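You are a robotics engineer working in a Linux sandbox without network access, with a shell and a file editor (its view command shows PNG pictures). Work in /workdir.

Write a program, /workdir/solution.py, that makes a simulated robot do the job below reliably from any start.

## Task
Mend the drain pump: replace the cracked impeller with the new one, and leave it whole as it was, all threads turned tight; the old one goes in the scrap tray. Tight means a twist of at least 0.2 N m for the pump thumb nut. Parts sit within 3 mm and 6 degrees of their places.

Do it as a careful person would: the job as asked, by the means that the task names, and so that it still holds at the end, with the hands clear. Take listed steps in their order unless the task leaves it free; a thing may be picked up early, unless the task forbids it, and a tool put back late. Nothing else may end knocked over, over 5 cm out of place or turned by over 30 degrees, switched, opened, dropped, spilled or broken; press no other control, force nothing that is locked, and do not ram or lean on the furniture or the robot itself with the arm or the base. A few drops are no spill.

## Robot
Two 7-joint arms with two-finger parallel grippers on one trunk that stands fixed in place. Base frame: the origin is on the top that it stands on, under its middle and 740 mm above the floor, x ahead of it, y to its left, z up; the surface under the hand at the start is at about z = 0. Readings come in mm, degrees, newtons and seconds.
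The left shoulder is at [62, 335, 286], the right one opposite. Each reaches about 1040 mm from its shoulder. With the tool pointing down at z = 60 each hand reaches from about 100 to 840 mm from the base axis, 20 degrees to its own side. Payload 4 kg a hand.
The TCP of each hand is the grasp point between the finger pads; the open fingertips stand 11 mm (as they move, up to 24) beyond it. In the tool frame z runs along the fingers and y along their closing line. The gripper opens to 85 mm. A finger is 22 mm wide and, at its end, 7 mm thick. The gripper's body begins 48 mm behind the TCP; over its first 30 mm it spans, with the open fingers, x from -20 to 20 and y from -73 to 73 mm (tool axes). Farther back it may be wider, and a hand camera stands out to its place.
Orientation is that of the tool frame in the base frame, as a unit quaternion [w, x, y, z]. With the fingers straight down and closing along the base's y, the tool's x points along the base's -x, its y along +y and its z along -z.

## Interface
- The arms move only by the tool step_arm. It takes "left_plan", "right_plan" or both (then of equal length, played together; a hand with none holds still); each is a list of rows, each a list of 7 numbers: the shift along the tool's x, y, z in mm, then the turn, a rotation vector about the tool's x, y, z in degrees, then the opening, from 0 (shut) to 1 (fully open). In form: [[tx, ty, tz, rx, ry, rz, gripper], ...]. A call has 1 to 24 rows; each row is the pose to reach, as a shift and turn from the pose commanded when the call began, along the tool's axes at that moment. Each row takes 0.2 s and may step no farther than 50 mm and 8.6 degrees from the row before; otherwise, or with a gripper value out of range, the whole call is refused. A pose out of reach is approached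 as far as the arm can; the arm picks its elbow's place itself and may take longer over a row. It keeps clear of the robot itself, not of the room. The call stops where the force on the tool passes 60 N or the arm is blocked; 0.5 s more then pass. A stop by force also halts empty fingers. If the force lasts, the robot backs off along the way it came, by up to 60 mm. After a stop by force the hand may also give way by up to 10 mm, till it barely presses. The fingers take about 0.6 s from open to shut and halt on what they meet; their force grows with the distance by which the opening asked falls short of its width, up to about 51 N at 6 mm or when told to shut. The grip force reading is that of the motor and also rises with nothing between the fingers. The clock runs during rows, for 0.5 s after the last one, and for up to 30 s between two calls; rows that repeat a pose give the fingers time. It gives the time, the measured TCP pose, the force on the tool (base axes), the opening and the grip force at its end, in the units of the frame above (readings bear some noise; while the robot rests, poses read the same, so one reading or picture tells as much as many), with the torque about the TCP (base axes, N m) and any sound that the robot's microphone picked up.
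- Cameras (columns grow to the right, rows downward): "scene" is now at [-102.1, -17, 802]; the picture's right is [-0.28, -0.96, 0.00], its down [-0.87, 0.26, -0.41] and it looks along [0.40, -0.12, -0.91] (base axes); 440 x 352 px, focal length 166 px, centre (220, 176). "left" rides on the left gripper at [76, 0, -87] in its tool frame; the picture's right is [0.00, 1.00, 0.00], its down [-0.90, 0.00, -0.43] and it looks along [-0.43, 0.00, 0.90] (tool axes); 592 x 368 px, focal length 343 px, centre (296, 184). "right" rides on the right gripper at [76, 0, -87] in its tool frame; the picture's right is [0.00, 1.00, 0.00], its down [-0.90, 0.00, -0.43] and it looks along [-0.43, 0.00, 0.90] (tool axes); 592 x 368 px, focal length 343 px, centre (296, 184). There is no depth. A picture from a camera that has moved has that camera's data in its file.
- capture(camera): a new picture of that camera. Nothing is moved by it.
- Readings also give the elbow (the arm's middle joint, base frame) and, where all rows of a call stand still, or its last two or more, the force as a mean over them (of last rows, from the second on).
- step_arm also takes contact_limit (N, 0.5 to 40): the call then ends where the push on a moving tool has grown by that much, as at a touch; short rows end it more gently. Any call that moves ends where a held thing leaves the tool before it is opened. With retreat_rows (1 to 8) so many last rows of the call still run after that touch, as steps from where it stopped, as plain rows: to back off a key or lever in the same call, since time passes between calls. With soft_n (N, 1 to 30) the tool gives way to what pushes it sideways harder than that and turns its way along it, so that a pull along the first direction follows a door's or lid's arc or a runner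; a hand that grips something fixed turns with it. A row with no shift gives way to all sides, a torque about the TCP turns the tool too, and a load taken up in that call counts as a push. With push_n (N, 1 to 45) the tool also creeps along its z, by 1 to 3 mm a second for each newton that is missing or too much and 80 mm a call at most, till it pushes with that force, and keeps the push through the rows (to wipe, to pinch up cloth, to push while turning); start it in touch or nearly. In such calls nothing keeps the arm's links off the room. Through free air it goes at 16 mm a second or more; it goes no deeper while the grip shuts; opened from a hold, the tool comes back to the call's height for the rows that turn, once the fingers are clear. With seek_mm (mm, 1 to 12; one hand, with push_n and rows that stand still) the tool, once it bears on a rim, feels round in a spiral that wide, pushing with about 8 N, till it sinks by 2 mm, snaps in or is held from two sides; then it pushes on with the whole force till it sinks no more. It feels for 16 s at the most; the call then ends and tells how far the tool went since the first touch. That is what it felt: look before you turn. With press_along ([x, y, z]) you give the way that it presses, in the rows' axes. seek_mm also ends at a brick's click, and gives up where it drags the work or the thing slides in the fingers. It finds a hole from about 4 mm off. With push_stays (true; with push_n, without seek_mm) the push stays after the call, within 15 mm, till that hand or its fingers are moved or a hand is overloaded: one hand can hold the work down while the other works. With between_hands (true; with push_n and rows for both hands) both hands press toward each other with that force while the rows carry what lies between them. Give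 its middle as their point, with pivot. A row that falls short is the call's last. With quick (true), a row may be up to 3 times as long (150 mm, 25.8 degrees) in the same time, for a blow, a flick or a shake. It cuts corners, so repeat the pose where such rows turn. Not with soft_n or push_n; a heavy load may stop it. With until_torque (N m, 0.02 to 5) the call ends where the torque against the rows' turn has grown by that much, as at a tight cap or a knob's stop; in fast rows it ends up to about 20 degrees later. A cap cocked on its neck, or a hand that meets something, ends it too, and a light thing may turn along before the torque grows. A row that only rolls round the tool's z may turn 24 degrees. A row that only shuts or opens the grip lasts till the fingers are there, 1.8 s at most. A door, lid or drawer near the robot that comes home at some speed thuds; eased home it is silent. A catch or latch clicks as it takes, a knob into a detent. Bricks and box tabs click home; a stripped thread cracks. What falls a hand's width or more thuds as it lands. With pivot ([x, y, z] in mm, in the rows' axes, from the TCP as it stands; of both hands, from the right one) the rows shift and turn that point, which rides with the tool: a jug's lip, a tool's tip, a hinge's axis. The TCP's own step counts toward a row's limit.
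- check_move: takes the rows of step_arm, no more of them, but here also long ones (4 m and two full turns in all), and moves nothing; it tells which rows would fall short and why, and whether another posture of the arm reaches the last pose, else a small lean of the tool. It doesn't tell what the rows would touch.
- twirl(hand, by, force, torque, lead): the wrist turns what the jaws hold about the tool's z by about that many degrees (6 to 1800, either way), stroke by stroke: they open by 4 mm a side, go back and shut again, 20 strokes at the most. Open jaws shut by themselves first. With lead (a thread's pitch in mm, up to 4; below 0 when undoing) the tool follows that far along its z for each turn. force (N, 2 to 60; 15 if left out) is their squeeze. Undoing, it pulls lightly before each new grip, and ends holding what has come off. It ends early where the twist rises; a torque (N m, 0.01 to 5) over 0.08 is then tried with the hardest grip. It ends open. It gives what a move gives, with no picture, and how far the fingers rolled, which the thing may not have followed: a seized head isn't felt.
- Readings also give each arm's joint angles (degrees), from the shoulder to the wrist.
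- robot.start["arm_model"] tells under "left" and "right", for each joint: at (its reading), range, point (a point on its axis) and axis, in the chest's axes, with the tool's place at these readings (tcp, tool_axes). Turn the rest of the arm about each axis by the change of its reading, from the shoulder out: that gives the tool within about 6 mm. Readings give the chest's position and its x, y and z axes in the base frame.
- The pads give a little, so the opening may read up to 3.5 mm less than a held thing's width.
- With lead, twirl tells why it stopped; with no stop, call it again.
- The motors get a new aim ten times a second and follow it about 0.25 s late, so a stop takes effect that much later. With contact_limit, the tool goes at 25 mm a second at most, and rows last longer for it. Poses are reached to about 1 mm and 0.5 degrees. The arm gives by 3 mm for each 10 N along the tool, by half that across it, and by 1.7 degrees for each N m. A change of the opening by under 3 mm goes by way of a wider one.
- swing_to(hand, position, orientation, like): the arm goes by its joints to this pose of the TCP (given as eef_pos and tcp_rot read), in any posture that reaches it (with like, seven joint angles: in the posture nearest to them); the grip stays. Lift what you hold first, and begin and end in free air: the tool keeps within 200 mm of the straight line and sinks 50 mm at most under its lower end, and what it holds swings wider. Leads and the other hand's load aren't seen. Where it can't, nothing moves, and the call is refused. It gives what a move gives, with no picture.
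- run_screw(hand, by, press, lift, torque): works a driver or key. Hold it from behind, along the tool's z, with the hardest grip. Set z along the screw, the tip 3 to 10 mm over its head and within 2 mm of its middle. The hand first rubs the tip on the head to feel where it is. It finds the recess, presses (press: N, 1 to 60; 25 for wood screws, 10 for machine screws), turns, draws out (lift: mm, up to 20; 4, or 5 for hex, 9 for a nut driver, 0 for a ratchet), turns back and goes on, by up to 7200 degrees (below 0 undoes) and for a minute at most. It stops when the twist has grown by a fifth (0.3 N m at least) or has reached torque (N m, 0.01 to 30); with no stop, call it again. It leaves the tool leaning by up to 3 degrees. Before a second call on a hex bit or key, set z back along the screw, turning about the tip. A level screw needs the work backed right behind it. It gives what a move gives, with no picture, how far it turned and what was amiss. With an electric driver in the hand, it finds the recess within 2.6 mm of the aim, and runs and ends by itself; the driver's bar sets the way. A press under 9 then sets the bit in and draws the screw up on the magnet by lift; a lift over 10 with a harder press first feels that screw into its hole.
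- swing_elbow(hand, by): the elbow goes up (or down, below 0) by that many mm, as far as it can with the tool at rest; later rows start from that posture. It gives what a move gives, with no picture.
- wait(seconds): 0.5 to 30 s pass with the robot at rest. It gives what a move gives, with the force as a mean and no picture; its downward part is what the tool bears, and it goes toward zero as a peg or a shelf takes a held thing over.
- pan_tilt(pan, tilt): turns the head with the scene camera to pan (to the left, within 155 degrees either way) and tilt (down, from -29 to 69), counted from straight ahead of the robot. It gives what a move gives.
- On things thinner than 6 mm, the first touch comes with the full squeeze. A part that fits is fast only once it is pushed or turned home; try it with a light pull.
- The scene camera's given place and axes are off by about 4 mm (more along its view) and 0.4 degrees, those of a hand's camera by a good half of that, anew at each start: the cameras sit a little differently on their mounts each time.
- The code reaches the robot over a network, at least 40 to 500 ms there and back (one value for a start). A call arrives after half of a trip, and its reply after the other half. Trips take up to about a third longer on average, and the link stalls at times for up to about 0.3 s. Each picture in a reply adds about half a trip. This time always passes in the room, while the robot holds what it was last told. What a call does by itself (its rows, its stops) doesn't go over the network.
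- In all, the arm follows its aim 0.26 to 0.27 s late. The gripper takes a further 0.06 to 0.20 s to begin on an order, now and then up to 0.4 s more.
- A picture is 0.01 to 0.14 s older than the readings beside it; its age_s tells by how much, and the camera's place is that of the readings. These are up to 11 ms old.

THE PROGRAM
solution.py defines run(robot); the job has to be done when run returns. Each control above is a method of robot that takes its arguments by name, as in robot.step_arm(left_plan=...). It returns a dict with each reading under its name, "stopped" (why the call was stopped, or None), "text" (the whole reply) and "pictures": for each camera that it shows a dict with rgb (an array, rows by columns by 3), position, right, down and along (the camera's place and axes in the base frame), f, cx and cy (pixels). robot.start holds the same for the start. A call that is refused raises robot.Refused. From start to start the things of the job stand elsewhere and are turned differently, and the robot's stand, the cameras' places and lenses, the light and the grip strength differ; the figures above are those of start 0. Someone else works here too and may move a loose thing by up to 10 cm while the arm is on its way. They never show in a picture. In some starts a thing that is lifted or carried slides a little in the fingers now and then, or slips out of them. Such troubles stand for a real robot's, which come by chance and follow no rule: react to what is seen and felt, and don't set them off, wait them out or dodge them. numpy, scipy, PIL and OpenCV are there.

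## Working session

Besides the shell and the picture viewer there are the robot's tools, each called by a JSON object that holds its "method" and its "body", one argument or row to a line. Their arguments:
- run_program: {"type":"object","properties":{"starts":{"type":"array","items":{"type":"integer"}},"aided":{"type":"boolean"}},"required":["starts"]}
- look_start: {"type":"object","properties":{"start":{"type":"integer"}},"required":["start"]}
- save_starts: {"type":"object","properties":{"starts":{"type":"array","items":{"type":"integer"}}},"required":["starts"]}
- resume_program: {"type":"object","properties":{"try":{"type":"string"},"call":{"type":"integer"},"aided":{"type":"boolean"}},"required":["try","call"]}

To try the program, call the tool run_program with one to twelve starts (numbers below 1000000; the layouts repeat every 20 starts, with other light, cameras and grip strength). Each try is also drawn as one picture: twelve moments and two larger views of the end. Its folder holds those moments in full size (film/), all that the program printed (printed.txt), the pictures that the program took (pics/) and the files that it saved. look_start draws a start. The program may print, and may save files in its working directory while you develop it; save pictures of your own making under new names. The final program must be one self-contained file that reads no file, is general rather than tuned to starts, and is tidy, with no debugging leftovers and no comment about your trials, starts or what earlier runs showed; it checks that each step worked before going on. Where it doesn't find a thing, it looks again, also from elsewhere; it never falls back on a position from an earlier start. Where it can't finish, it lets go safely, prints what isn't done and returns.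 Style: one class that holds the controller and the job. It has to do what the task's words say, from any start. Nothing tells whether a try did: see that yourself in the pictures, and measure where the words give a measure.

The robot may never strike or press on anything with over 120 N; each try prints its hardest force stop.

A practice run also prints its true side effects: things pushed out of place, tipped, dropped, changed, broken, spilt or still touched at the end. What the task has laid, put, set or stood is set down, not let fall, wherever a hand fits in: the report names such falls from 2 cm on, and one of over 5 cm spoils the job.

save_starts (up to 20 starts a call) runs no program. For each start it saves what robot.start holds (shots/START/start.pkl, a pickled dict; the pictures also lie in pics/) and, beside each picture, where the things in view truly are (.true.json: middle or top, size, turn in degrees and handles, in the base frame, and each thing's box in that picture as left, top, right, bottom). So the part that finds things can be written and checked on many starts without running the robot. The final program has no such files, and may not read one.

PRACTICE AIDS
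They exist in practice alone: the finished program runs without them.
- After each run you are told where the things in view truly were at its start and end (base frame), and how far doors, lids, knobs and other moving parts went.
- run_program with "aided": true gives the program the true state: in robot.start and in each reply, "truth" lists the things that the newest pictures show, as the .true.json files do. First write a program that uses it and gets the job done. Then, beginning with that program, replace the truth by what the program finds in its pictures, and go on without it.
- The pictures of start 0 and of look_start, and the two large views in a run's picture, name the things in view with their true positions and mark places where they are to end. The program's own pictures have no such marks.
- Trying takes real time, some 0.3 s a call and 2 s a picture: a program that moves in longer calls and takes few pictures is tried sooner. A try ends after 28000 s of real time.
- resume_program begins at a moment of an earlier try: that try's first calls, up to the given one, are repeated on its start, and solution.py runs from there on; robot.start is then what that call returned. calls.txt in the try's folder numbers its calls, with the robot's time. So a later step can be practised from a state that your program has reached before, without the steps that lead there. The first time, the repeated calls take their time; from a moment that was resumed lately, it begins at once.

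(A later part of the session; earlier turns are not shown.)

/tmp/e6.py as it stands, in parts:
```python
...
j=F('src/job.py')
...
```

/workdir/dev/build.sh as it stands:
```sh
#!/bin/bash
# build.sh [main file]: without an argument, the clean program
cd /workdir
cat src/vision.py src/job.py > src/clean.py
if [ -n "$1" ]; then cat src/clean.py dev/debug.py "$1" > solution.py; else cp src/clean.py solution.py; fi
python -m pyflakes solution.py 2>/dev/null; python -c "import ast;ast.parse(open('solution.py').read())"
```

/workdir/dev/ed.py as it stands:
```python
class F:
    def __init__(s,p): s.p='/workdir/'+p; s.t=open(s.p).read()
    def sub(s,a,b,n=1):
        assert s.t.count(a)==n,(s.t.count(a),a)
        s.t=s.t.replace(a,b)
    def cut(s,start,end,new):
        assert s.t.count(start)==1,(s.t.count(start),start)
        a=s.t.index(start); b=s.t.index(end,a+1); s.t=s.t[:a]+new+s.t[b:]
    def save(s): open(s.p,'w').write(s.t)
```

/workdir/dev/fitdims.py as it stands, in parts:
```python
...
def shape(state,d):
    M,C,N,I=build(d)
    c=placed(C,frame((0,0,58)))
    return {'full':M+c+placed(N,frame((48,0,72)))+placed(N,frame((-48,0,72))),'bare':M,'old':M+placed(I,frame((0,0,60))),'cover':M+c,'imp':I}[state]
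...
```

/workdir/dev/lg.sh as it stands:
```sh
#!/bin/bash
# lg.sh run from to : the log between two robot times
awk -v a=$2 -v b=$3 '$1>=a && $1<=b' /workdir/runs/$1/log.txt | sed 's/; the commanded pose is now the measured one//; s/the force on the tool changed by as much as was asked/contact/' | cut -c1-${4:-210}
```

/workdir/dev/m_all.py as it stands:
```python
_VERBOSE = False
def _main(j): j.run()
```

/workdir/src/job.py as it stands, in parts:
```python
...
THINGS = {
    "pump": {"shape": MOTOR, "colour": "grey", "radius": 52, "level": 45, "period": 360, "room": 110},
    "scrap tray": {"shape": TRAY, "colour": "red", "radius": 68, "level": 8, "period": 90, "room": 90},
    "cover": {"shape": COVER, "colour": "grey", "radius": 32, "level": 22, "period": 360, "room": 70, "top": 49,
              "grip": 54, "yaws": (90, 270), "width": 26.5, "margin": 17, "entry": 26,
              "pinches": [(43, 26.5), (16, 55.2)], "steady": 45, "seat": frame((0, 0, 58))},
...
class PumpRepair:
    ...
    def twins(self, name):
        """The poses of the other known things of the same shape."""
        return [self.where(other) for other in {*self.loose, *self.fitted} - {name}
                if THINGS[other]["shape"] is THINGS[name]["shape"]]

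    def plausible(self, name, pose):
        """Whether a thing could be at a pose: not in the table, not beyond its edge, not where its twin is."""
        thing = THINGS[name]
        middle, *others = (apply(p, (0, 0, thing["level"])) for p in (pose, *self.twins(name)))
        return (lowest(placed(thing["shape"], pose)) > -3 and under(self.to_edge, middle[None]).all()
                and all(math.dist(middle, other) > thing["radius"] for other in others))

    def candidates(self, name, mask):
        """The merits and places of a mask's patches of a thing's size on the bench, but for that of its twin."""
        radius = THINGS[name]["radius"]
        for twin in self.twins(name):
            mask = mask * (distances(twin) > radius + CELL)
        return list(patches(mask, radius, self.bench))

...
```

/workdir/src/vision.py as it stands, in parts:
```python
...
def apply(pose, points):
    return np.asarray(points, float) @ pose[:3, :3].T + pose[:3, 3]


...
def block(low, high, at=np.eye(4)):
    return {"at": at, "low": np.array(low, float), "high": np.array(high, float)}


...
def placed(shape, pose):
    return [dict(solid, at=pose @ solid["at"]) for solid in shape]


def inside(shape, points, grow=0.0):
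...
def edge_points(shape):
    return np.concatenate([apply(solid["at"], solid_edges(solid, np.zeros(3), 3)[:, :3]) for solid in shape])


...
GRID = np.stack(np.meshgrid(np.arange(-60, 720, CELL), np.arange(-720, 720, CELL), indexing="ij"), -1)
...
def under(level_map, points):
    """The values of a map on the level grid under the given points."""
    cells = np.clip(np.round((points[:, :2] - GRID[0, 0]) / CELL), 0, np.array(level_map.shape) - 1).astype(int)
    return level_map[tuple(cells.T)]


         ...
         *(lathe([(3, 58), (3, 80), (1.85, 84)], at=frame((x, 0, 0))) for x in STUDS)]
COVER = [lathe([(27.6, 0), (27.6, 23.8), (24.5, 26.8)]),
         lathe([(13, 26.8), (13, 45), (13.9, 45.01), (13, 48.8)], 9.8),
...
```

```bash
cd /workdir && dev/lg.sh 032_start104 1105 9999 200 | grep "examine\|righting\|!!!" ; python - <<'E'
import cv2,numpy as np
ims=[cv2.imread(f'/workdir/runs/032_start104/{n}')[200:620,380:820] for n in ('fit_034_examine_new_impeller.jpg','fit_049_examine_new_impeller.jpg','fit_054_examine_new_impeller.jpg','fit_024_examine_cover.jpg')]
cv2.imwrite('/tmp/m.png',np.hstack(ims))
E
cat dev/t11.py
```

```text
1124.6      pic 66 examine new impeller True met 0.69 of 6 [0.65 0.61 0.61 0.55] (148.1 -114.0 65.5 y29.1 l3.0) lean 177 TRUE [148.0, -114.0] z60.0 yaw -155.0 tilt 0 1.1s
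1124.6    righting new impeller ('left', '(148.0 -113.8 80.0 y30.0 l0.0)', 'camz -0.00', np.float64(40.3), '(363.0 -129.0 18.3 y119.1 l3.0)', 'lean 177') 0.7s
1169.3      pic 71 examine new impeller True met 0.73 of 92 [0.73 0.72 0.72 0.72] (363.6 -129.5 0.0 y22.8 l0.0) lean 0 TRUE [363.0, -130.0] z0.0 yaw -67.0 tilt 0 10.7s
1169.3  !!!! new impeller recovered True False
1215.2  !!!! True
1251.7  !!!! True
1281.7      pic 89 examine cover True met 0.53 of 12 [0.51 0.46 0.38 0.21] (148.0 -114.2 58.1 y-66.6 l0.3) lean 0 TRUE [134.0, -121.0] z58.0 yaw -67.0 tilt 0 3.5s
1281.7  !!!! cover recovered True True
1281.7  !!!! True
1291.7  !!!! END real 723 s, cpu 211 s, pics 89 calls 814
import sys; sys.path.insert(0,'/workdir/src')
from clean import *
import clean,pickle,glob,time
np.set_printoptions(precision=1,suppress=True,linewidth=200)
N={'cover':'pump cover','first nut':'pump thumb nut','second nut':'pump thumb nut'}
b0=clean.best
def bb(f):
    global LAST; LAST=list(f); return b0(LAST)
clean.best=bb
def case(f):
    name,views,place,d,truth=pickle.load(open(f,'rb'))
    for v in views: v['rgb']=v['rgb'].astype(np.float32); v['tone']=16*np.sqrt(v['rgb']+8)
    j=PumpRepair.__new__(PumpRepair); j.__dict__.update(d); j.misses=[]; j.free=np.full(GRID.shape[:2],200.)
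    return j,name,views,place,truth
def test(f,rename=None,plan=True):
    j,name,views,place,truth=case(f)
    if rename: name=rename; j.fallen.add(name)
    t=time.time(); ok=j.examine(name,views,place); p=j.loose[name]
    c=apply(p,(0,0,THINGS[name]['top']/2))
    tr=min(truth[N.get(name,name)],key=lambda x:math.dist(x['centre'],c))
    print(f[-24:],name,ok,c,'lean %.0f'%lean_of(p),'TRUE',tr['centre'],tr['tilt'],np.array([(m*100,lean_of(q)) for m,q in sorted(LAST,key=lambda x:-x[0])[:5]]).astype(int).tolist(),len(LAST),'%.1fs'%(time.time()-t))
    return j
if __name__=='__main__':
    from multiprocessing import Pool
    def go(a): test(*a); sys.stdout.flush()
    fs=[(f,) for r in sys.argv[1:] for f in sorted(glob.glob(f'/workdir/runs/{r}/examine_*.pkl'))]
    with Pool(2) as p: p.map(go,fs,1)
```

View /tmp/m.png

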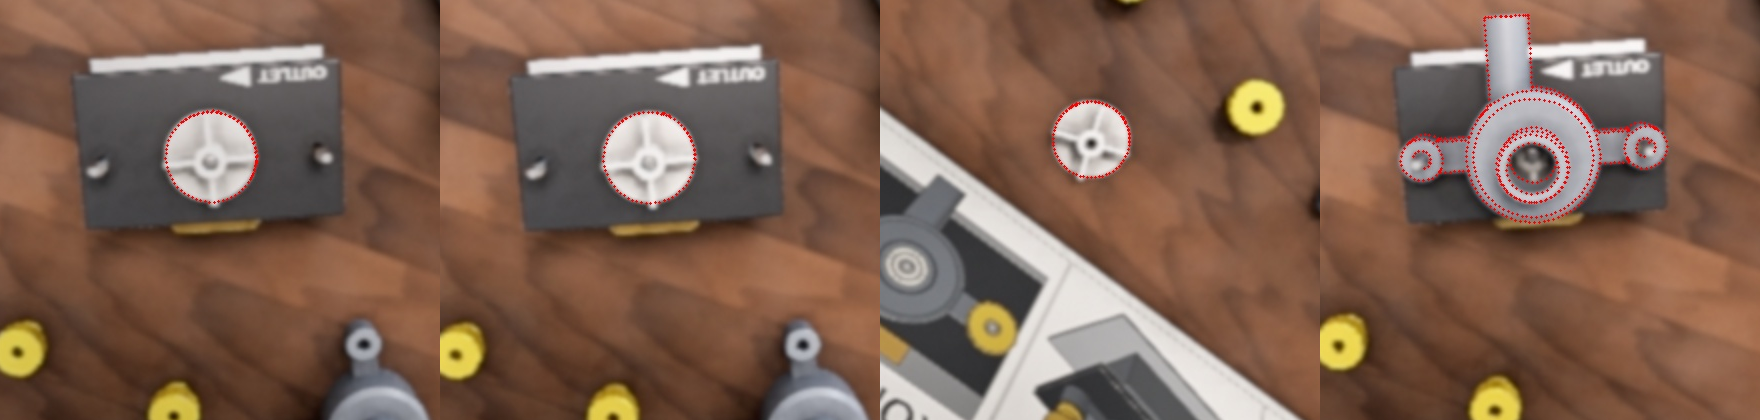

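```bash
cd /workdir/dev && cat > e18.py <<'E'
from ed import F
f=F('src/job.py')
f.cut('''        """Whether a thing could be at a pose''','''    def candidates''','''        """Whether a thing could be at a pose: on the table, and not in it, in the motor or in its twin."""
        thing, points = THINGS[name], edge_points(placed(THINGS[name]["shape"], pose))
        middle, *others = (apply(p, (0, 0, thing["level"])) for p in (pose, *self.twins(name)))
        if "grip" in thing and inside(placed(MOTOR_BODY, self.loose["pump"]), points).any():
            return False
        return (points[:, 2].min() > -3 and under(self.to_edge, middle[None]).all()
                and all(math.dist(middle, other) > thing["radius"] for other in others))

''')
f.save()
f=F('src/vision.py')
f.sub('''COVER = [lathe''','''MOTOR_BODY = [block((-52, -30, 10), (52, 24, 55))]
COVER = [lathe''')
f.save()
f=F('dev/t11.py')
f.sub("j.free=np.full(GRID.shape[:2],200.)","j.free=np.full(GRID.shape[:2],200.)\n    if 'to_edge' not in d: j.to_edge=j.to_wall=j.free; j.bench=j.free>0")
f.save()
E
PYTHONPATH=. python e18.py; cd ..; dev/build.sh dev/m_all.py; cd dev; mv ../runs/032_start104/examine_024.pkl ../runs/032_start104/slow_024.pkl; OMP_NUM_THREADS=1 timeout 550 python t11.py 032_start104 031_start12 026_start4 | cut -c1-200
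```

```text
start104/examine_013.pkl first nut True [129.3 -71.1  89.7] lean 2 TRUE [129.0, -71.0, 90.0] 0 [[68, 2], [68, 2], [64, 1], [45, 172]] 4 0.8s
start104/examine_034.pkl new impeller True [ 148.1 -114.3   70.1] lean 1 TRUE [148.0, -114.0, 69.0] 0 [[57, 0], [57, 0], [39, 0], [35, 135], [33, 152]] 47 23.3s
start104/examine_037.pkl new impeller True [ 148.  -114.4   69.9] lean 1 TRUE [148.0, -114.0, 69.0] 0 [[61, 0], [60, 0], [60, 0], [43, 0], [32, 166]] 48 23.0s
start104/examine_040.pkl new impeller True [ 148.2 -114.1   70. ] lean 1 TRUE [148.0, -114.0, 69.0] 0 [[55, 1], [54, 0], [54, 0], [47, 152], [46, 2]] 49 24.2s
start104/examine_043.pkl new impeller True [ 148.  -114.4   70.6] lean 1 TRUE [148.0, -114.0, 69.0] 0 [[55, 0], [55, 0], [55, 0], [41, 151], [40, 0]] 48 24.9s
start104/examine_049.pkl new impeller True [ 147.9 -114.5   72.1] lean 1 TRUE [148.0, -114.0, 69.0] 0 [[66, 0], [0, 177]] 2 0.9s
start104/examine_054.pkl new impeller True [ 363.  -128.9    9. ] lean 0 TRUE [363.0, -129.0, 9.0] 0 [[55, 2], [54, 2], [29, 168], [28, 167], [28, 155]] 46 9.8s
start104/examine_046.pkl new impeller True [ 147.9 -114.3   69.7] lean 1 TRUE [148.0, -114.0, 69.0] 0 [[61, 1], [60, 1], [59, 1], [44, 150], [43, 0]] 48 23.0s
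start104/examine_071.pkl new impeller True [ 363.6 -129.5    9. ] lean 0 TRUE [363.0, -130.0, 9.0] 0 [[61, 1], [61, 1], [32, 157], [28, 168], [27, 141]] 46 10.3s
start104/examine_066.pkl new impeller True [ 148.1 -113.9   71. ] lean 1 TRUE [148.0, -114.0, 69.0] 0 [[60, 0], [60, 0], [60, 0], [60, 0], [58, 0]] 49 23.4s
start104/examine_089.pkl cover True [ 148.1 -114.2   82.6] lean 0 TRUE [134.0, -121.0, 82.0] 0 [[53, 0], [50, 1], [0, 165], [0, 154], [0, 178]] 6 3.4s
_start12/examine_078.pkl second nut True [312.2  67.6  12.8] lean 89 TRUE [312.0, 68.0, 13.0] 90 [[71, 88], [70, 89], [44, 165], [38, 83], [37, 167]] 13 1.3s
_start12/examine_075.pkl second nut True [311.7  65.5  15. ] lean 101 TRUE [312.0, 68.0, 13.0] 90 [[57, 101], [57, 100], [56, 100], [56, 100], [47, 133]] 31 2.9s
_start12/examine_081.pkl second nut True [312.1  67.4  12.9] lean 90 TRUE [312.0, 68.0, 13.0] 90 [[69, 89], [69, 90], [40, 170], [39, 165], [32, 82]] 11 1.3s
_start12/examine_086.pkl second nut True [349.5 141.9  12.8] lean 89 TRUE [350.0, 141.0, 13.0] 90 [[69, 88], [69, 88], [34, 138], [0, 5], [0, 158]] 10 1.2s
_start12/examine_091.pkl second nut True [417.2 194.9  12. ] lean 0 TRUE [417.0, 195.0, 12.0] 0 [[86, 4], [57, 176]] 2 0.5s
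6_start4/examine_003.pkl new impeller True [160.7  37.3   9. ] lean 0 TRUE [161.0, 37.0, 9.0] 0 [[73, 0], [0, 176]] 2 0.7s
6_start4/examine_006.pkl new impeller True [108.2 108.4   9. ] lean 0 TRUE [108.0, 108.0, 9.0] 0 [[73, 1], [0, 174]] 2 0.7s
6_start4/examine_010.pkl new impeller True [190.    6.2   9. ] lean 0 TRUE [190.0, 6.0, 9.0] 0 [[69, 1], [56, 0], [0, 176]] 3 0.8s
6_start4/examine_017.pkl cracked impeller True [335.4 -45.1   9. ] lean 0 TRUE [335.0, -46.0, 9.0] 0 [[67, 1], [25, 5], [0, 160]] 3 0.7s
6_start4/examine_029.pkl cracked impeller True [328.7 -46.9   9. ] lean 0 TRUE [329.0, -47.0, 9.0] 0 [[67, 2], [0, 172], [0, 159], [0, 15]] 4 0.8s
6_start4/examine_020.pkl cracked impeller True [331.9 -51.1   9. ] lean 0 TRUE [332.0, -51.0, 9.0] 0 [[69, 2], [27, 163], [0, 160], [0, 172], [0, 12]] 8 1.4s
6_start4/examine_032.pkl new impeller True [189.6   5.8   9. ] lean 0 TRUE [190.0, 6.0, 9.0] 0 [[74, 1], [0, 177]] 2 0.7s
6_start4/examine_035.pkl new impeller True [190.3  12.3   9. ] lean 0 TRUE [190.0, 12.0, 9.0] 0 [[79, 1], [77, 1], [0, 176]] 3 0.8s
6_start4/examine_038.pkl new impeller True [195.7  12.8   9. ] lean 0 TRUE [196.0, 13.0, 9.0] 0 [[77, 0], [0, 177]] 2 0.6s
```

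```bash
cd /workdir && sed -i "s/^_FROM = .*/_FROM = ('031_start104', 257)/; s/^_UPSETS = .*/_UPSETS = [('new impeller', [98]), ('new impeller', [98]), ('new impeller', [98])]/" dev/m_upset.py && dev/build.sh dev/m_upset.py
```

```text
(no output)
```

{"method": "resume_program", "body": {
  "try": "031_start104",
  "call": 257,
  "aided": true
}}

```text
start 104: the program ran to its end; ended at 856 s after 210 calls; force stops 0; side effects: none; picture: runs/033_start104/film.png
truly, at the start (base frame, mm): drain pump motor middle [154.0, -116.0, 42.0], turned -70.0 degrees; new impeller middle [161.0, 37.0, 9.0], turned 153.0 degrees; pump cover middle [139.0, -121.0, 82.0], turned -70.0 degrees; pump thumb nut middle [137.0, -71.0, 84.0], turned -70.0 degrees; pump thumb nut middle [170.0, -161.0, 84.0], turned -70.0 degrees; pmp scrap top [249.0, -317.0, 4.0], turned -83.0 degrees; drain pump leaflet middle [504.0, -18.0, 133.0], turned -85.0 degrees; red tea towel middle [280.0, -535.0, 21.0], its own corners [[154.0, -539.0, 1.0], [245.0, -585.0, 1.0], [419.0, -485.0, 1.0], [310.0, -582.0, 23.0]], 19% lying open; scrap tray middle [249.0, -317.0, 7.0], turned -83.0 degrees
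truly, at the end (base frame, mm): drain pump motor middle [146.0, -113.0, 42.0], turned -66.0 degrees; new impeller middle [246.0, 4.0, 9.0], turned 74.0 degrees; pump cover middle [132.0, -119.0, 82.0], turned -66.0 degrees; pump thumb nut middle [285.0, -179.0, 12.0], turned 64.0 degrees; pump thumb nut middle [294.0, -81.0, 12.0], turned 62.0 degrees; cracked impeller middle [146.0, -113.0, 69.0], turned -66.0 degrees; pmp scrap top [249.0, -317.0, 4.0], turned -83.0 degrees
550 s #328 new impeller True
707 s #401 new impeller True
829 s #465 new impeller True
856 s #467 END real 370 s, cpu 89 s, pics 39 calls 467
```

```bash
cd /workdir && dev/lg.sh 033_start104 0 9999 220 | grep -v "spot\|> find\|> pick\|> put\|open (\|free place" | head -70
```

```text
 405.2  UPSET new impeller [98]
 415.8    pic 3 examine new impeller True met 0.74 of 94 [0.72 0.7  0.7  0.68] (160.8 36.7 0.0 y152.9 l0.0) lean 0 TRUE [161.0, 37.0] z0.0 yaw 153.0 tilt 0 19.9s
 456.2  pic 4 hold 0 new impeller  no fit [ 5.95 -0.17 27.62] (160.8 36.7 -0.0 y152.9 l0.0) TRUE [160.0, 37.0] z0.0 yaw 153.0 tilt 0 0.0s
 473.9    pic 5 hold 2 new impeller  no fit [ 5.95 -0.17 27.62] (371.6 -189.3 29.9 y-180.0 l82.1) TRUE [363.0, -189.0] z7.0 yaw 1.0 tilt 98 0.0s
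 476.5    #287 step_arm {'contact_limit': 5.0} [343.3, -190.0, 29.3] F [-0.2, 0.1, 0.0] T -0.03 gap 39.1 q [101, 70, 17, 87, 68, 58, -150] elb [-7, -63, 426] ["stopped in row 4 (left hand): contact; the commanded pose no
 477.8    lower short 14.8 (343.3 -190.0 29.3 y-179.7 l67.8)
 480.4  STEP () #289
 480.4  > stand_up new impeller left #289
 497.3      pic 8 examine new impeller True met 0.70 of 32 [0.69 0.69 0.69 0.67] (364.3 -174.8 19.7 y163.4 l68.1) lean 112 TRUE [356.0, -175.0] z-14.0 yaw -65.0 tilt 113 3.3s
 497.3    righting new impeller ('left', '(358.1 -175.3 32.3 y-175.7 l20.0)', 'camz 0.34', 39.5, '(240.0 9.0 18.4 y141.8 l67.0)', 'lean 67') 0.9s
 509.8    lower short -1.0 (359.2 -175.0 81.3 y-175.7 l20.2)
 517.7    pic 9 hold 0 new impeller  no fit [ 2.3  -0.15 13.56] (364.3 -174.8 19.7 y163.4 l68.1) TRUE [355.0, -175.0] z-13.0 yaw -65.0 tilt 113 0.0s
 530.5      pic 10 hold 2 new impeller  no fit [ 2.3  -0.15 13.56] (239.7 9.7 26.4 y141.7 l67.1) TRUE [235.0, 17.0] z1.0 yaw -171.0 tilt 68 0.0s
 533.1      #318 step_arm {'contact_limit': 5.0} [241.3, 6.1, 31.1] F [-1.0, -0.2, 0.8] T -0.02 gap 39.5 q [43, 53, -29, 94, 22, 65, -21] elb [310, 106, 542] ["stopped in row 5 (left hand): contact; the commanded pose no
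 534.8      lower short 11.4 (241.3 6.1 31.1 y119.7 l25.1)
 550.0      pic 13 examine new impeller True met 0.69 of 102 [0.69 0.68 0.67 0.67] (241.5 3.2 0.0 y-106.6 l0.0) lean 0 TRUE [241.0, 3.0] z0.0 yaw 164.0 tilt 0 20.0s
 550.0  !!!! new impeller True
 550.0  UPSET new impeller [98]
 581.2    pic 16 examine new impeller True met 0.71 of 6 [0.67 0.65 0.62 0.58] (241.4 2.9 0.0 y73.3 l0.0) lean 0 TRUE [241.0, 3.0] z0.0 yaw 164.0 tilt 0 1.3s
 602.7  pic 17 hold 0 new impeller  no fit [ 5.47  0.31 29.17] (241.4 2.9 -0.0 y73.3 l0.0) TRUE [241.0, 3.0] z0.0 yaw 163.0 tilt 1 0.0s
 618.6    pic 18 hold 2 new impeller  no fit [ 5.47  0.31 29.17] (371.8 -189.0 29.3 y-88.0 l82.2) TRUE [363.0, -189.0] z7.0 yaw 0.0 tilt 98 0.0s
 621.2    #356 step_arm {'contact_limit': 5.0} [342.8, -189.6, 27.2] F [0.2, -0.2, -0.9] T 0.04 gap 39.0 q [101, 71, 18, 86, 66, 58, -149] elb [-10, -60, 421] ["stopped in row 7 (left hand): contact; the commanded pose n
 623.2    lower short 11.6 (342.8 -189.6 27.2 y-179.4 l68.1)
 626.0  STEP () #358
 626.0  > stand_up new impeller left #358
 642.9      pic 21 examine new impeller True met 0.56 of 70 [0.52 0.52 0.5  0.49] (373.0 -192.7 20.0 y-171.1 l88.1) lean 88 TRUE [364.0, -193.0] z-4.0 yaw 87.0 tilt 91 9.1s
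 642.9    righting new impeller ('left', '(363.5 -192.8 31.5 y-179.0 l35.0)', 'camz 0.57', 39.5, '(297.0 6.0 11.0 y-165.9 l33.5)', 'lean 34') 1.3s
 673.3    pic 22 hold 0 new impeller  no fit [ 1.64  0.67 15.03] (373.0 -192.7 20.0 y-171.1 l88.1) TRUE [364.0, -192.0] z-4.0 yaw 89.0 tilt 91 0.0s
 687.8      pic 23 hold 2 new impeller  no fit [ 1.64  0.67 15.03] (296.7 6.4 20.0 y-165.8 l33.5) TRUE [295.0, 11.0] z6.0 yaw 103.0 tilt 36 0.0s
 690.4      #391 step_arm {'contact_limit': 5.0} [299.3, 2.3, 26.0] F [0.1, -0.7, 0.9] T 0.02 gap 39.4 q [38, 53, -30, 92, 26, 63, -18] elb [330, 130, 541] ["stopped in row 5 (left hand): contact; the commanded pose now 
 692.0      lower short 12.3 (299.3 2.3 26.0 y120.4 l19.7)
 707.4      pic 26 examine new impeller True met 0.79 of 6 [0.77 0.67 0.62 0.52] (296.9 10.8 0.0 y-73.6 l0.0) lean 0 TRUE [296.0, 11.0] z0.0 yaw 107.0 tilt 0 0.9s
 707.4  !!!! new impeller True
 707.4  UPSET new impeller [98]
 719.4    pic 29 examine new impeller True met 0.63 of 4 [0.62 0.62 0.59] (296.6 11.0 0.0 y-74.0 l0.0) lean 0 TRUE [296.0, 11.0] z0.0 yaw 107.0 tilt 0 0.9s
 735.2  lower short -1.4 (299.0 1.8 26.1 y106.2 l30.1)
 737.0  pic 30 hold 0 new impeller  no fit [ 5.29 -0.33 28.35] (296.6 11.0 0.0 y-74.0 l0.0) TRUE [296.0, 11.0] z0.0 yaw 107.0 tilt 0 0.0s
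 754.0    pic 31 hold 2 new impeller  no fit [ 5.29 -0.33 28.35] (371.9 -189.5 29.6 y-0.1 l81.8) TRUE [363.0, -190.0] z7.0 yaw -6.0 tilt 98 0.0s
 755.8    #425 step_arm {'contact_limit': 5.0} [343.7, -189.6, 28.8] F [0.8, -3.7, -0.7] T 0.45 gap 39.2 q [101, 70, 18, 87, 67, 56, -150] elb [-9, -59, 422] ["stopped in row 4 (left hand): contact; the commanded pose no
 757.2    lower short 13.4 (343.7 -189.6 28.8 y-179.9 l67.8)
 760.4  STEP () #427
 760.4  > stand_up new impeller left #427
 777.2      pic 34 examine new impeller True met 0.64 of 30 [0.64 0.64 0.64 0.62] (364.0 -203.3 19.7 y155.1 l68.0) lean 112 TRUE [355.0, -203.0] z-14.0 yaw 65.0 tilt 113 3.1s
 777.2    righting new impeller ('left', '(357.9 -202.8 32.3 y175.7 l20.0)', 'camz 0.34', 39.5, '(240.0 9.0 18.4 y141.4 l67.0)', 'lean 67') 0.7s
 796.1    lower short -1.9 (358.0 -201.3 30.4 y175.7 l20.2)
 797.8    pic 35 hold 0 new impeller  no fit [ 1.01  0.72 13.34] (364.0 -203.3 19.7 y155.1 l68.0) TRUE [356.0, -202.0] z-14.0 yaw 65.0 tilt 112 0.0s
 810.3      pic 36 hold 2 new impeller  no fit [ 1.01  0.72 13.34] (238.8 9.0 27.1 y141.7 l66.7) TRUE [235.0, 17.0] z1.0 yaw 51.0 tilt 67 0.0s
 812.1      #455 step_arm {'contact_limit': 5.0} [243.0, 4.7, 30.9] F [-0.1, 0.0, 0.4] T 0.02 gap 39.7 q [44, 53, -28, 94, 22, 65, -20] elb [308, 104, 542] ["stopped in row 6 (left hand): contact; the commanded pose now 
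 813.8      lower short 12.0 (243.0 4.7 30.9 y120.0 l25.2)
 829.2      pic 39 examine new impeller True met 0.62 of 92 [0.61 0.61 0.6  0.6 ] (245.6 3.7 0.0 y73.5 l0.0) lean 0 TRUE [246.0, 4.0] z0.0 yaw 74.0 tilt 0 20.3s
 829.2  !!!! new impeller True
 829.2  STEP ('left',) #465
 851.0  #467 swing_to {'hand': 'left'} [328.2, 219.1, 725.2] F [0.6, -0.1, -0.5] T -0.01 gap 85.4 q [22, -16, 1, 52, -2, 99, 2] elb [-40, 378, 694] 
 856.0  !!!! END real 370 s, cpu 89 s, pics 39 calls 467
```

```bash
cd /workdir && ls && ls dev old && wc -l src/*.py && cat dev/build.sh
```

```text
dev
old
pics
runs
shots
solution.py
src
start0
dev:
base.py
build.sh
chk1.py
debug.py
dims.json
e1.py
e10.py
e11.py
e12.py
e13.py
e14.py
e15.py
e16.py
e17.py
e18.py
e2.py
e3.py
e4.py
e5.py
e6.py
e7.py
e8.py
e9.py
ed.py
fitdims.py
fitdims2.py
lg.sh
m_all.py
m_back.py
m_drop.py
m_exp.py
m_survey.py
m_upset.py
models.py
mont.py
ortho.py
ov.py
t1.py
t10.py
t11.py
t12.py
t13.py
t14.py
t15.py
t16.py
t17.py
t2.py
t3.py
t4.py
t5.py
t6.py
t7.py
t8.py
t9.py
vis.py

old:
job_019.py
job_022.py
job_026.py
vision_019.py
vision_022.py
vision_026.py
  1418 src/clean.py
  1018 src/job.py
   400 src/vision.py
  2836 total
#!/bin/bash
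# build.sh [main file]: without an argument, the clean program
cd /workdir
cat src/vision.py src/job.py > src/clean.py
if [ -n "$1" ]; then cat src/clean.py dev/debug.py "$1" > solution.py; else cp src/clean.py solution.py; fi
python -m pyflakes solution.py 2>/dev/null; python -c "import ast;ast.parse(open('solution.py').read())"
```

```bash
cd /workdir && cat src/vision.py
```

```text
"""Mends the drain pump: swaps the cracked impeller for the new one and closes the pump again.

Things are found by their colour and then measured by fitting the edges of their shapes to the
pictures of the hand cameras. Lengths are in mm, angles in degrees, poses are 4 x 4 matrices.
"""
import itertools
import math

import cv2
import numpy as np
from scipy.ndimage import grey_closing
from scipy.spatial.transform import Rotation


# Poses

def frame(position=(0, 0, 0), yaw=0.0, turn=None):
    """The pose at a position with a yaw or a rotation matrix."""
    pose, c, s = np.eye(4), math.cos(math.radians(yaw)), math.sin(math.radians(yaw))
    pose[:3, :3] = ((c, -s, 0), (s, c, 0), (0, 0, 1)) if turn is None else turn
    pose[:3, 3] = position
    return pose


def twist(six):
    """The pose given by a shift and a rotation vector."""
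    return frame(six[:3], turn=Rotation.from_rotvec(six[3:], degrees=True).as_matrix())


def untwist(pose):
    return np.concatenate([pose[:3, 3], Rotation.from_matrix(pose[:3, :3]).as_rotvec(degrees=True)])


def pitched(angle):
    return twist([0, 0, 0, 0, angle, 0])


def tool_down(position, yaw, tilt=0.0):
    """A tool that points down; a positive tilt swings it about its closing line, camera upward."""
    return frame(position, yaw) @ pitched(180 + tilt)


def eased(tool):
    """A tool's pose with a steep tilt taken out."""
    return tool if lean_of(tool) > 148 else tool_down(tool[:3, 3], yaw_of(tool))


def raised(pose, by):
    return frame((0, 0, by)) @ pose


def apply(pose, points):
    return np.asarray(points, float) @ pose[:3, :3].T + pose[:3, 3]


def yaw_of(pose):
    return math.degrees(math.atan2(-pose[0, 1], pose[1, 1]))


def lean_of(pose):
    return math.degrees(math.acos(np.clip(pose[2, 2], -1, 1)))


def apart(a, b):
    """The level distance between two poses."""
    return math.dist(a[:2, 3], b[:2, 3])


def wrap(angle):
    return (angle + 180) % 360 - 180


# Shapes, as lists of solids

def lathe(profile, bore=0.0, at=np.eye(4)):
    return {"at": at, "profile": np.array(profile, float), "bore": bore}


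def block(low, high, at=np.eye(4)):
    return {"at": at, "low": np.array(low, float), "high": np.array(high, float)}


def outline(corners, at=np.eye(4)):
    return {"at": at, "corners": np.array(corners, float)}


def placed(shape, pose):
    return [dict(solid, at=pose @ solid["at"]) for solid in shape]


def inside(shape, points, grow=0.0):
    hit = np.zeros(points.shape[:-1], bool)
    for solid in shape:
        p = apply(np.linalg.inv(solid["at"]), points.reshape(-1, 3)).reshape(points.shape)
        if "low" in solid:
            hit |= ((p > solid["low"] - grow) & (p < solid["high"] + grow)).all(-1)
        elif "profile" in solid:
            radii, heights = solid["profile"].T
            level = (p[..., 2] > heights[0] - grow) & (p[..., 2] < heights[-1] + grow)
            r, z = np.hypot(p[level, 0], p[level, 1]), p[level, 2]
            hollow = solid["bore"] - grow if solid["bore"] else 0
            hit[level] |= (r < np.interp(z, heights, radii) + grow) & (r >= hollow)
    return hit


def solid_edges(solid, eye, spacing):
    """Points on the edges and outlines of a solid, each with the edge's direction, in its own frame."""
    runs = []

    def line(a, b):
        a, b = np.array(a, float), np.array(b, float)
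        count = int(math.dist(a, b) / spacing)
        if count >= 2:
            points = a + np.outer((np.arange(count) + 0.5) / count, b - a)
            runs.append(np.hstack([points, np.tile((b - a) / math.dist(a, b), (count, 1))]))

    def circle(r, z):
        a = np.linspace(0, 2 * np.pi, max(14, int(2 * np.pi * r / spacing)), endpoint=False)
        runs.append(np.stack([r * np.cos(a), r * np.sin(a), 0 * a + z, -np.sin(a), np.cos(a), 0 * a], 1))

    if "corners" in solid:
        for a, b in zip(solid["corners"], np.roll(solid["corners"], 1, 0)):
            line(a, b)
    elif "low" in solid:
        for corner in np.ndindex(2, 2, 2):
            a = np.where(corner, solid["high"], solid["low"])
            for axis in np.eye(3, dtype=bool):
                line(a, np.where(axis, solid["high"], a))
    else:
        profile = solid["profile"]
        for r, z in profile:
            circle(r, z)
        if solid["bore"]:
            circle(solid["bore"], profile[0, 1])
            circle(solid["bore"], profile[-1, 1])
        away, bearing = math.hypot(eye[0], eye[1]), math.atan2(eye[1], eye[0])
        for (r, z), (r2, z2) in zip(profile, profile[1:]):
            if r == r2 and away > 1.5 * r:
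                for a in bearing + np.array([-1, 1]) * math.acos(r / away):
                    line((r * math.cos(a), r * math.sin(a), z), (r * math.cos(a), r * math.sin(a), z2))
    return np.concatenate(runs)


def edge_points(shape):
    return np.concatenate([apply(solid["at"], solid_edges(solid, np.zeros(3), 3)[:, :3]) for solid in shape])


def lowest(shape):
    return edge_points(shape)[:, 2].min()


def resting(shape, pose):
    """The pose, lowered or raised until the shape touches the table."""
    return raised(pose, -lowest(placed(shape, pose)))


def visible_edges(shape, view, spacing=2.0):
    """The edge points of a placed shape that nothing hides, their directions, and how many face the camera."""
    eye = view["pose"][:3, 3]

    def unhidden(solids, steps):
        rays = (eye - points) / np.linalg.norm(eye - points, axis=1, keepdims=True)
        seen = ~inside(solids, points[:, None] + rays[:, None] * steps[:, None], -0.1).any(1)
        return points[seen], tangents[seen]

    edges = [solid_edges(solid, apply(np.linalg.inv(solid["at"]), eye), spacing) for solid in shape]
    points = np.concatenate([apply(solid["at"], e[:, :3]) for solid, e in zip(shape, edges)])
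    tangents = np.concatenate([e[:, 3:] @ solid["at"][:3, :3].T for solid, e in zip(shape, edges)])
    for steps in (np.arange(0.6, 6, 0.8), np.arange(6, 90, 2.0)):
        points, tangents = unhidden(shape, steps)
    return *unhidden(view["cover"], np.arange(2, 330, 3.0)), len(points)


# Pictures

def make_view(picture, mount=np.eye(4), cover=(), bias=0.0):
    """A picture with its camera's pose, corrected by mount and bias; cover is what stands before the camera."""
    axes = Rotation.from_matrix(np.stack([picture[k] for k in ("right", "down", "along")], 1)).as_matrix()
    rgb = cv2.GaussianBlur(np.asarray(picture["rgb"], np.float32), (0, 0), 0.6)
    pose = frame(np.subtract(picture["position"], bias), turn=axes) @ mount
    return {"pose": pose, "f": picture["f"], "cover": list(cover),
            "centre": np.array([picture["cx"], picture["cy"]]) - 0.5, "rgb": rgb, "tone": 16 * np.sqrt(rgb + 8)}


def pixels(view, points):
    p = apply(np.linalg.inv(view["pose"]), points.reshape(-1, 3)).reshape(points.shape)
    return view["centre"] + view["f"] * p[..., :2] / np.maximum(p[..., 2:], 1.0)


def sample(image, uv):
    uv = uv.astype(np.float32)
    return cv2.remap(image, uv[..., 0], uv[..., 1], cv2.INTER_LINEAR, borderMode=cv2.BORDER_REPLICATE)


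def framed(view, uv):
    return ((uv > 3) & (uv < np.array(view["rgb"].shape[1::-1]) - 4)).all(-1)


CELL = 3.0
GRID = np.stack(np.meshgrid(np.arange(-60, 720, CELL), np.arange(-720, 720, CELL), indexing="ij"), -1)


def distances(pose):
    """How far each cell of the level grid is from a pose."""
    return np.linalg.norm(GRID - pose[:2, 3], axis=-1)


def under(level_map, points):
    """The values of a map on the level grid under the given points."""
    cells = np.clip(np.round((points[:, :2] - GRID[0, 0]) / CELL), 0, np.array(level_map.shape) - 1).astype(int)
    return level_map[tuple(cells.T)]


def cheapest(cost):
    """The place on the table with the least cost."""
    return frame((*GRID[np.unravel_index(cost.argmin(), cost.shape)], 0))


def depth_in(mask):
    """How far each cell of the level grid is from the nearest cell outside a mask."""
    return cv2.distanceTransform(mask.astype(np.uint8), cv2.DIST_L2, 5) * CELL


def colour_maps(view, height):
    """Where each colour shows on the level grid at the given height."""
    uv = pixels(view, np.dstack([GRID, np.full(GRID.shape[:2], height)]))
    red, green, blue = np.log(sample(view["rgb"], uv) + 6).transpose(2, 0, 1)
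    a, b = red - green, green - blue
    wood = (a > 0.25) & (abs(a - b) < 0.4)
    hidden = np.zeros(view["rgb"].shape[:2], np.uint8)
    for solid in view["cover"]:
        if "low" in solid:
            corners = apply(solid["at"], list(itertools.product(*zip(solid["low"], solid["high"]))))
            cv2.fillConvexPoly(hidden, cv2.convexHull(pixels(view, corners).astype(np.int32)), 1)
    seen = framed(view, uv) & (sample(hidden, uv) == 0)
    light, tint = (v - np.median(v[wood & seen] if (wood & seen).any() else v) for v in (green, b - a))
    grey = (abs(a) < 0.25) & (abs(b) < 0.32)
    maps = {"seen": seen, "wood": wood, "grey": grey, "white": grey & (light > 0.5) & (a + b > -0.25),
            "red": a - b > 0.5, "blue": a + b < -0.45, "yellow": (b > 0.55) & (a < 0.3),
            "brown": (a > 0.25) & (tint > 0.1)}
    return {colour: mask & seen for colour, mask in maps.items()}


def floor_under(maps, pose, radius):
    """The height of what a part lies on, the table or a tray's floor, by the colours round it."""
    ring = abs(distances(pose) - radius - 7) < 5
    return TRAY_FLOOR * ((maps["red"] | maps["blue"])[ring].sum() > maps["wood"][ring].sum())


def map_table(view):
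    """How far each cell is from anything but bare table, from the table's far edge, and from the walls alone.

    Things on the table cut narrow notches into the far edge of the bare wood, the leaflet a wide one.
    """
    free = depth_in(cv2.medianBlur(colour_maps(view, 0)["wood"].astype(np.uint8), 3))
    edge = np.pad((GRID[..., 0] * (free > 15)).max(0) + 15, 200)
    return free, *(depth_in(GRID[..., 0] < grey_closing(edge, round(notch / CELL))[200:-200]) for notch in (220, 520))


def disc(radius):
    return cv2.getStructuringElement(cv2.MORPH_ELLIPSE, (2 * round(radius / CELL) + 1,) * 2)


def patches(mask, radius, allowed, count=3):
    """The merits and places of the patches of a mask that best match a free-standing disc of that radius."""
    inner, outer = (cv2.filter2D(mask.astype(np.float32), -1, disc(r) / disc(r).sum()) for r in (radius, 2 * radius))
    merit = (inner - (4 * outer - inner) / 3) * allowed
    for _ in range(count):
        if merit.max() < 0.2:
            return
        place = cheapest(-merit)
        yield merit.max(), place
        merit[distances(place) < 2 * radius] = 0


def edge_maps(view, slack):
    """For eight directions, how clear an edge across it lies within slack pixels of each pixel."""
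    dx, dy = (cv2.Sobel(view["tone"], -1, *d) / 8 for d in ((1, 0), (0, 1)))
    slopes = np.stack([np.linalg.norm(dx * math.cos(a) + dy * math.sin(a), axis=2) for a in np.arange(8) * np.pi / 8])
    steepest = slopes.max(0) + 1e-3
    maps = np.clip((steepest - 3) / 14, 0, 1) * (slopes / steepest) ** 8
    near = np.ones((2 * slack - 1,) * 2)
    return np.stack([cv2.GaussianBlur(cv2.dilate(m, near), (0, 0), 0.5 * slack) for m in maps])


def edges_met(view, maps, points, tangents, shifts):
    """For each shift of some edge points, how many of them meet an edge of the picture."""
    along = pixels(view, points + tangents) - pixels(view, points)
    across = np.round(np.arctan2(along[:, 0], -along[:, 1]) * 8 / np.pi).astype(int) % 8
    uv = np.round(pixels(view, points + shifts[:, None])).astype(int)
    shown = framed(view, uv)
    return (maps[across, uv[..., 1] * shown, uv[..., 0] * shown] * shown).sum(1)


def scan(shape, view, poses, shifts, slack):
    """Of the given poses under the given shifts, the three whose edges best meet the picture's."""
    maps, merits = edge_maps(view, slack), np.zeros((len(poses), len(shifts)))
    for merit, pose in zip(merits, poses):
        points, tangents, facing = visible_edges(placed(shape, pose), view, 3.5)
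        if len(points) >= 12:
            merit += edges_met(view, maps, points, tangents, shifts) / max(len(points), 0.6 * facing)
    return [frame(shifts[merits[k].argmax()]) @ poses[k] for k in np.argsort(-merits.max(1))[:3]]


def tumble(shape, views, rests, place, shifts):
    """The same from several views high above, for a shape that lies near a place in one of some ways, at any yaw."""
    maps, found = [edge_maps(view, 3) for view in views], []
    for rest in rests:
        points, tangents, _ = visible_edges(placed(shape, rest), {"pose": frame((0, 0, 330)), "cover": []}, 4.5)
        for pose in (place @ frame(yaw=yaw) for yaw in range(0, 360, 12)):
            merits = sum(edges_met(view, edges, apply(pose, points), tangents @ pose[:3, :3].T, shifts)
                         for view, edges in zip(views, maps)) / len(points)
            found.append((merits.max(), frame(shifts[merits.argmax()]) @ pose @ rest))
    poses = []
    for _, pose in sorted(found, key=lambda item: -item[0]):
        if all(np.abs(pose - other)[:3, 2:].max() > 0.2 for other in poses):
            poses.append(pose)
        if len(poses) == 6:
            break
    return poses


def edge_offsets(view, uv, normal, reach):
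    """How far along its normal each point is from an edge in the picture, and how clear that edge is."""
    offsets = np.arange(-reach - 1, reach + 1.01, 0.5)
    probe = uv[:, None] + normal[:, None] * offsets[:, None]
    along = (normal[:, ::-1] * [1, -1])[:, None]
    profile = sum(sample(view["tone"], probe + k * along) for k in (-1, 0, 1)) / 3
    slope = np.linalg.norm(profile[:, 2:] - profile[:, :-2], axis=2) / math.sqrt(3)
    left, mid, right, offsets = slope[:, :-2], slope[:, 1:-1], slope[:, 2:], offsets[2:-2]
    merit = np.where((mid >= left) & (mid > right), np.sqrt(mid) * np.exp(-(offsets / reach) ** 2), 0)
    peak = np.arange(len(uv)), merit.argmax(1)
    bend = np.minimum(left[peak] - 2 * mid[peak] + right[peak], -1e-6)
    offset = offsets[peak[1]] + 0.25 * np.clip((left[peak] - right[peak]) / bend, -1, 1)
    return offset, np.clip((mid[peak] - 2) / 8, 0, 1) * (merit[peak] > 0) * framed(view, uv)


def refine(shape, pose, views, play, pivot=None, mount_play=(0,) * 6, reaches=(5, 4, 3, 2, 2)):
    """Fits a shape's edges to the views by least squares.

    The pose may give by about play along and about the axes of pivot, and the camera on its mount by
    mount_play. Gives the share of edges that were met, the pose and the change of the mount.
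    """
    pivot = frame(pose[:3, 3]) if pivot is None else pivot
    spread = np.concatenate([play, mount_play])
    free, x = np.flatnonzero(spread), np.zeros(12)

    def motion(values):
        return pivot @ twist(values[:6]) @ np.linalg.inv(pivot)

    def project(values, view, points):
        return pixels(dict(view, pose=view["pose"] @ twist(values[6:])), apply(motion(values), points))

    edges = [visible_edges(placed(shape, pose), view) for view in views]
    if min(len(points) for points, _, _ in edges) < 20:
        return 0.0, pose, np.eye(4)
    for reach in reaches:
        rows, misses, met = [np.diag(1 / spread[free])], [-x[free] / spread[free]], []
        for view, (points, tangents, facing) in zip(views, edges):
            uv = project(x, view, points)
            normal = (project(x, view, points + 0.2 * tangents) - uv)[:, ::-1] * [1, -1]
            normal /= np.linalg.norm(normal, axis=1, keepdims=True) + 1e-9
            offset, clarity = edge_offsets(view, uv, normal, reach)
            weight = np.sqrt(clarity / (1 + (4 * offset / reach) ** 2))
            moved = np.stack([project(x + 1e-3 * step, view, points) - uv for step in np.eye(12)[free]])
            rows.append((1e3 * (moved * normal).sum(2) * weight).T)
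            misses.append(offset * weight)
            met.append((clarity * np.exp(-offset ** 2)).sum() / max(framed(view, uv).sum(), 0.55 * facing))
        x[free] += np.linalg.lstsq(np.vstack(rows), np.concatenate(misses), rcond=None)[0]
    return min(met), motion(x) @ pose, twist(x[6:])


def best(fits):
    """Of pairs of a share of met edges and a pose, the one with the greatest share."""
    return max(fits, key=lambda fit: fit[0], default=(0.0, None))


# The things of the job, each with its origin in the middle of its foot

def rounded_square(half, corner, height):
    arc = [(half - corner, half - corner, height) + frame(yaw=a)[:3, 0] * corner for a in (0, 30, 60, 90)]
    return outline(np.concatenate([apply(frame(yaw=a), arc) for a in range(0, 360, 90)]))


STUDS = (-48, 48)
MOTOR = [block((-59.7, -45, 0), (59.7, 45, 5.5)), block((-59.3, -39.5, 53.7), (59.3, 31.4, 58)),
         lathe([(7.4, 58), (7.4, 60)]), lathe([(3, 60), (3, 75.4)]),
         outline([(-5.1, -34.2, 58), (-19.4, -29.9, 58), (-19.4, -38.8, 58)]),
         *(lathe([(3, 58), (3, 80), (1.85, 84)], at=frame((x, 0, 0))) for x in STUDS)]
MOTOR_BODY = [block((-52, -30, 10), (52, 24, 55))]
COVER = [lathe([(27.6, 0), (27.6, 23.8), (24.5, 26.8)]),
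         lathe([(13, 26.8), (13, 45), (13.9, 45.01), (13, 48.8)], 9.8),
         lathe([(9.1, 15), (9.1, 57.8)], 6.3, twist([8, 0, 12.8, 90, 0, 0])),
         block((24, -6.8, 0), (42, 6.8, 8.9)), block((-42, -6.8, 0), (-24, 6.8, 8.9)),
         *(lathe([(9, 0), (9, 14)], 3.9, frame((x, 0, 0))) for x in STUDS)]
NUT = [lathe([(7.9, 0), (5.9, 4.4), (5.9, 14.8), (12.9, 14.81), (12.9, 24)], 3.1)]
IMPELLER = [lathe([(20, 0), (20, 3.1)]), lathe([(7, 3.1), (7, 18)], 3.3),
            *(block((6.5, -1.25, 3.1), (20, 1.25, 15.4), frame(yaw=a)) for a in range(0, 360, 90))]
TRAY = [rounded_square(65.2, 14, 13)]
TRAY_RIM = [block((60, -65, 0), (66, 65, 15), frame(yaw=a)) for a in range(0, 360, 90)]
```

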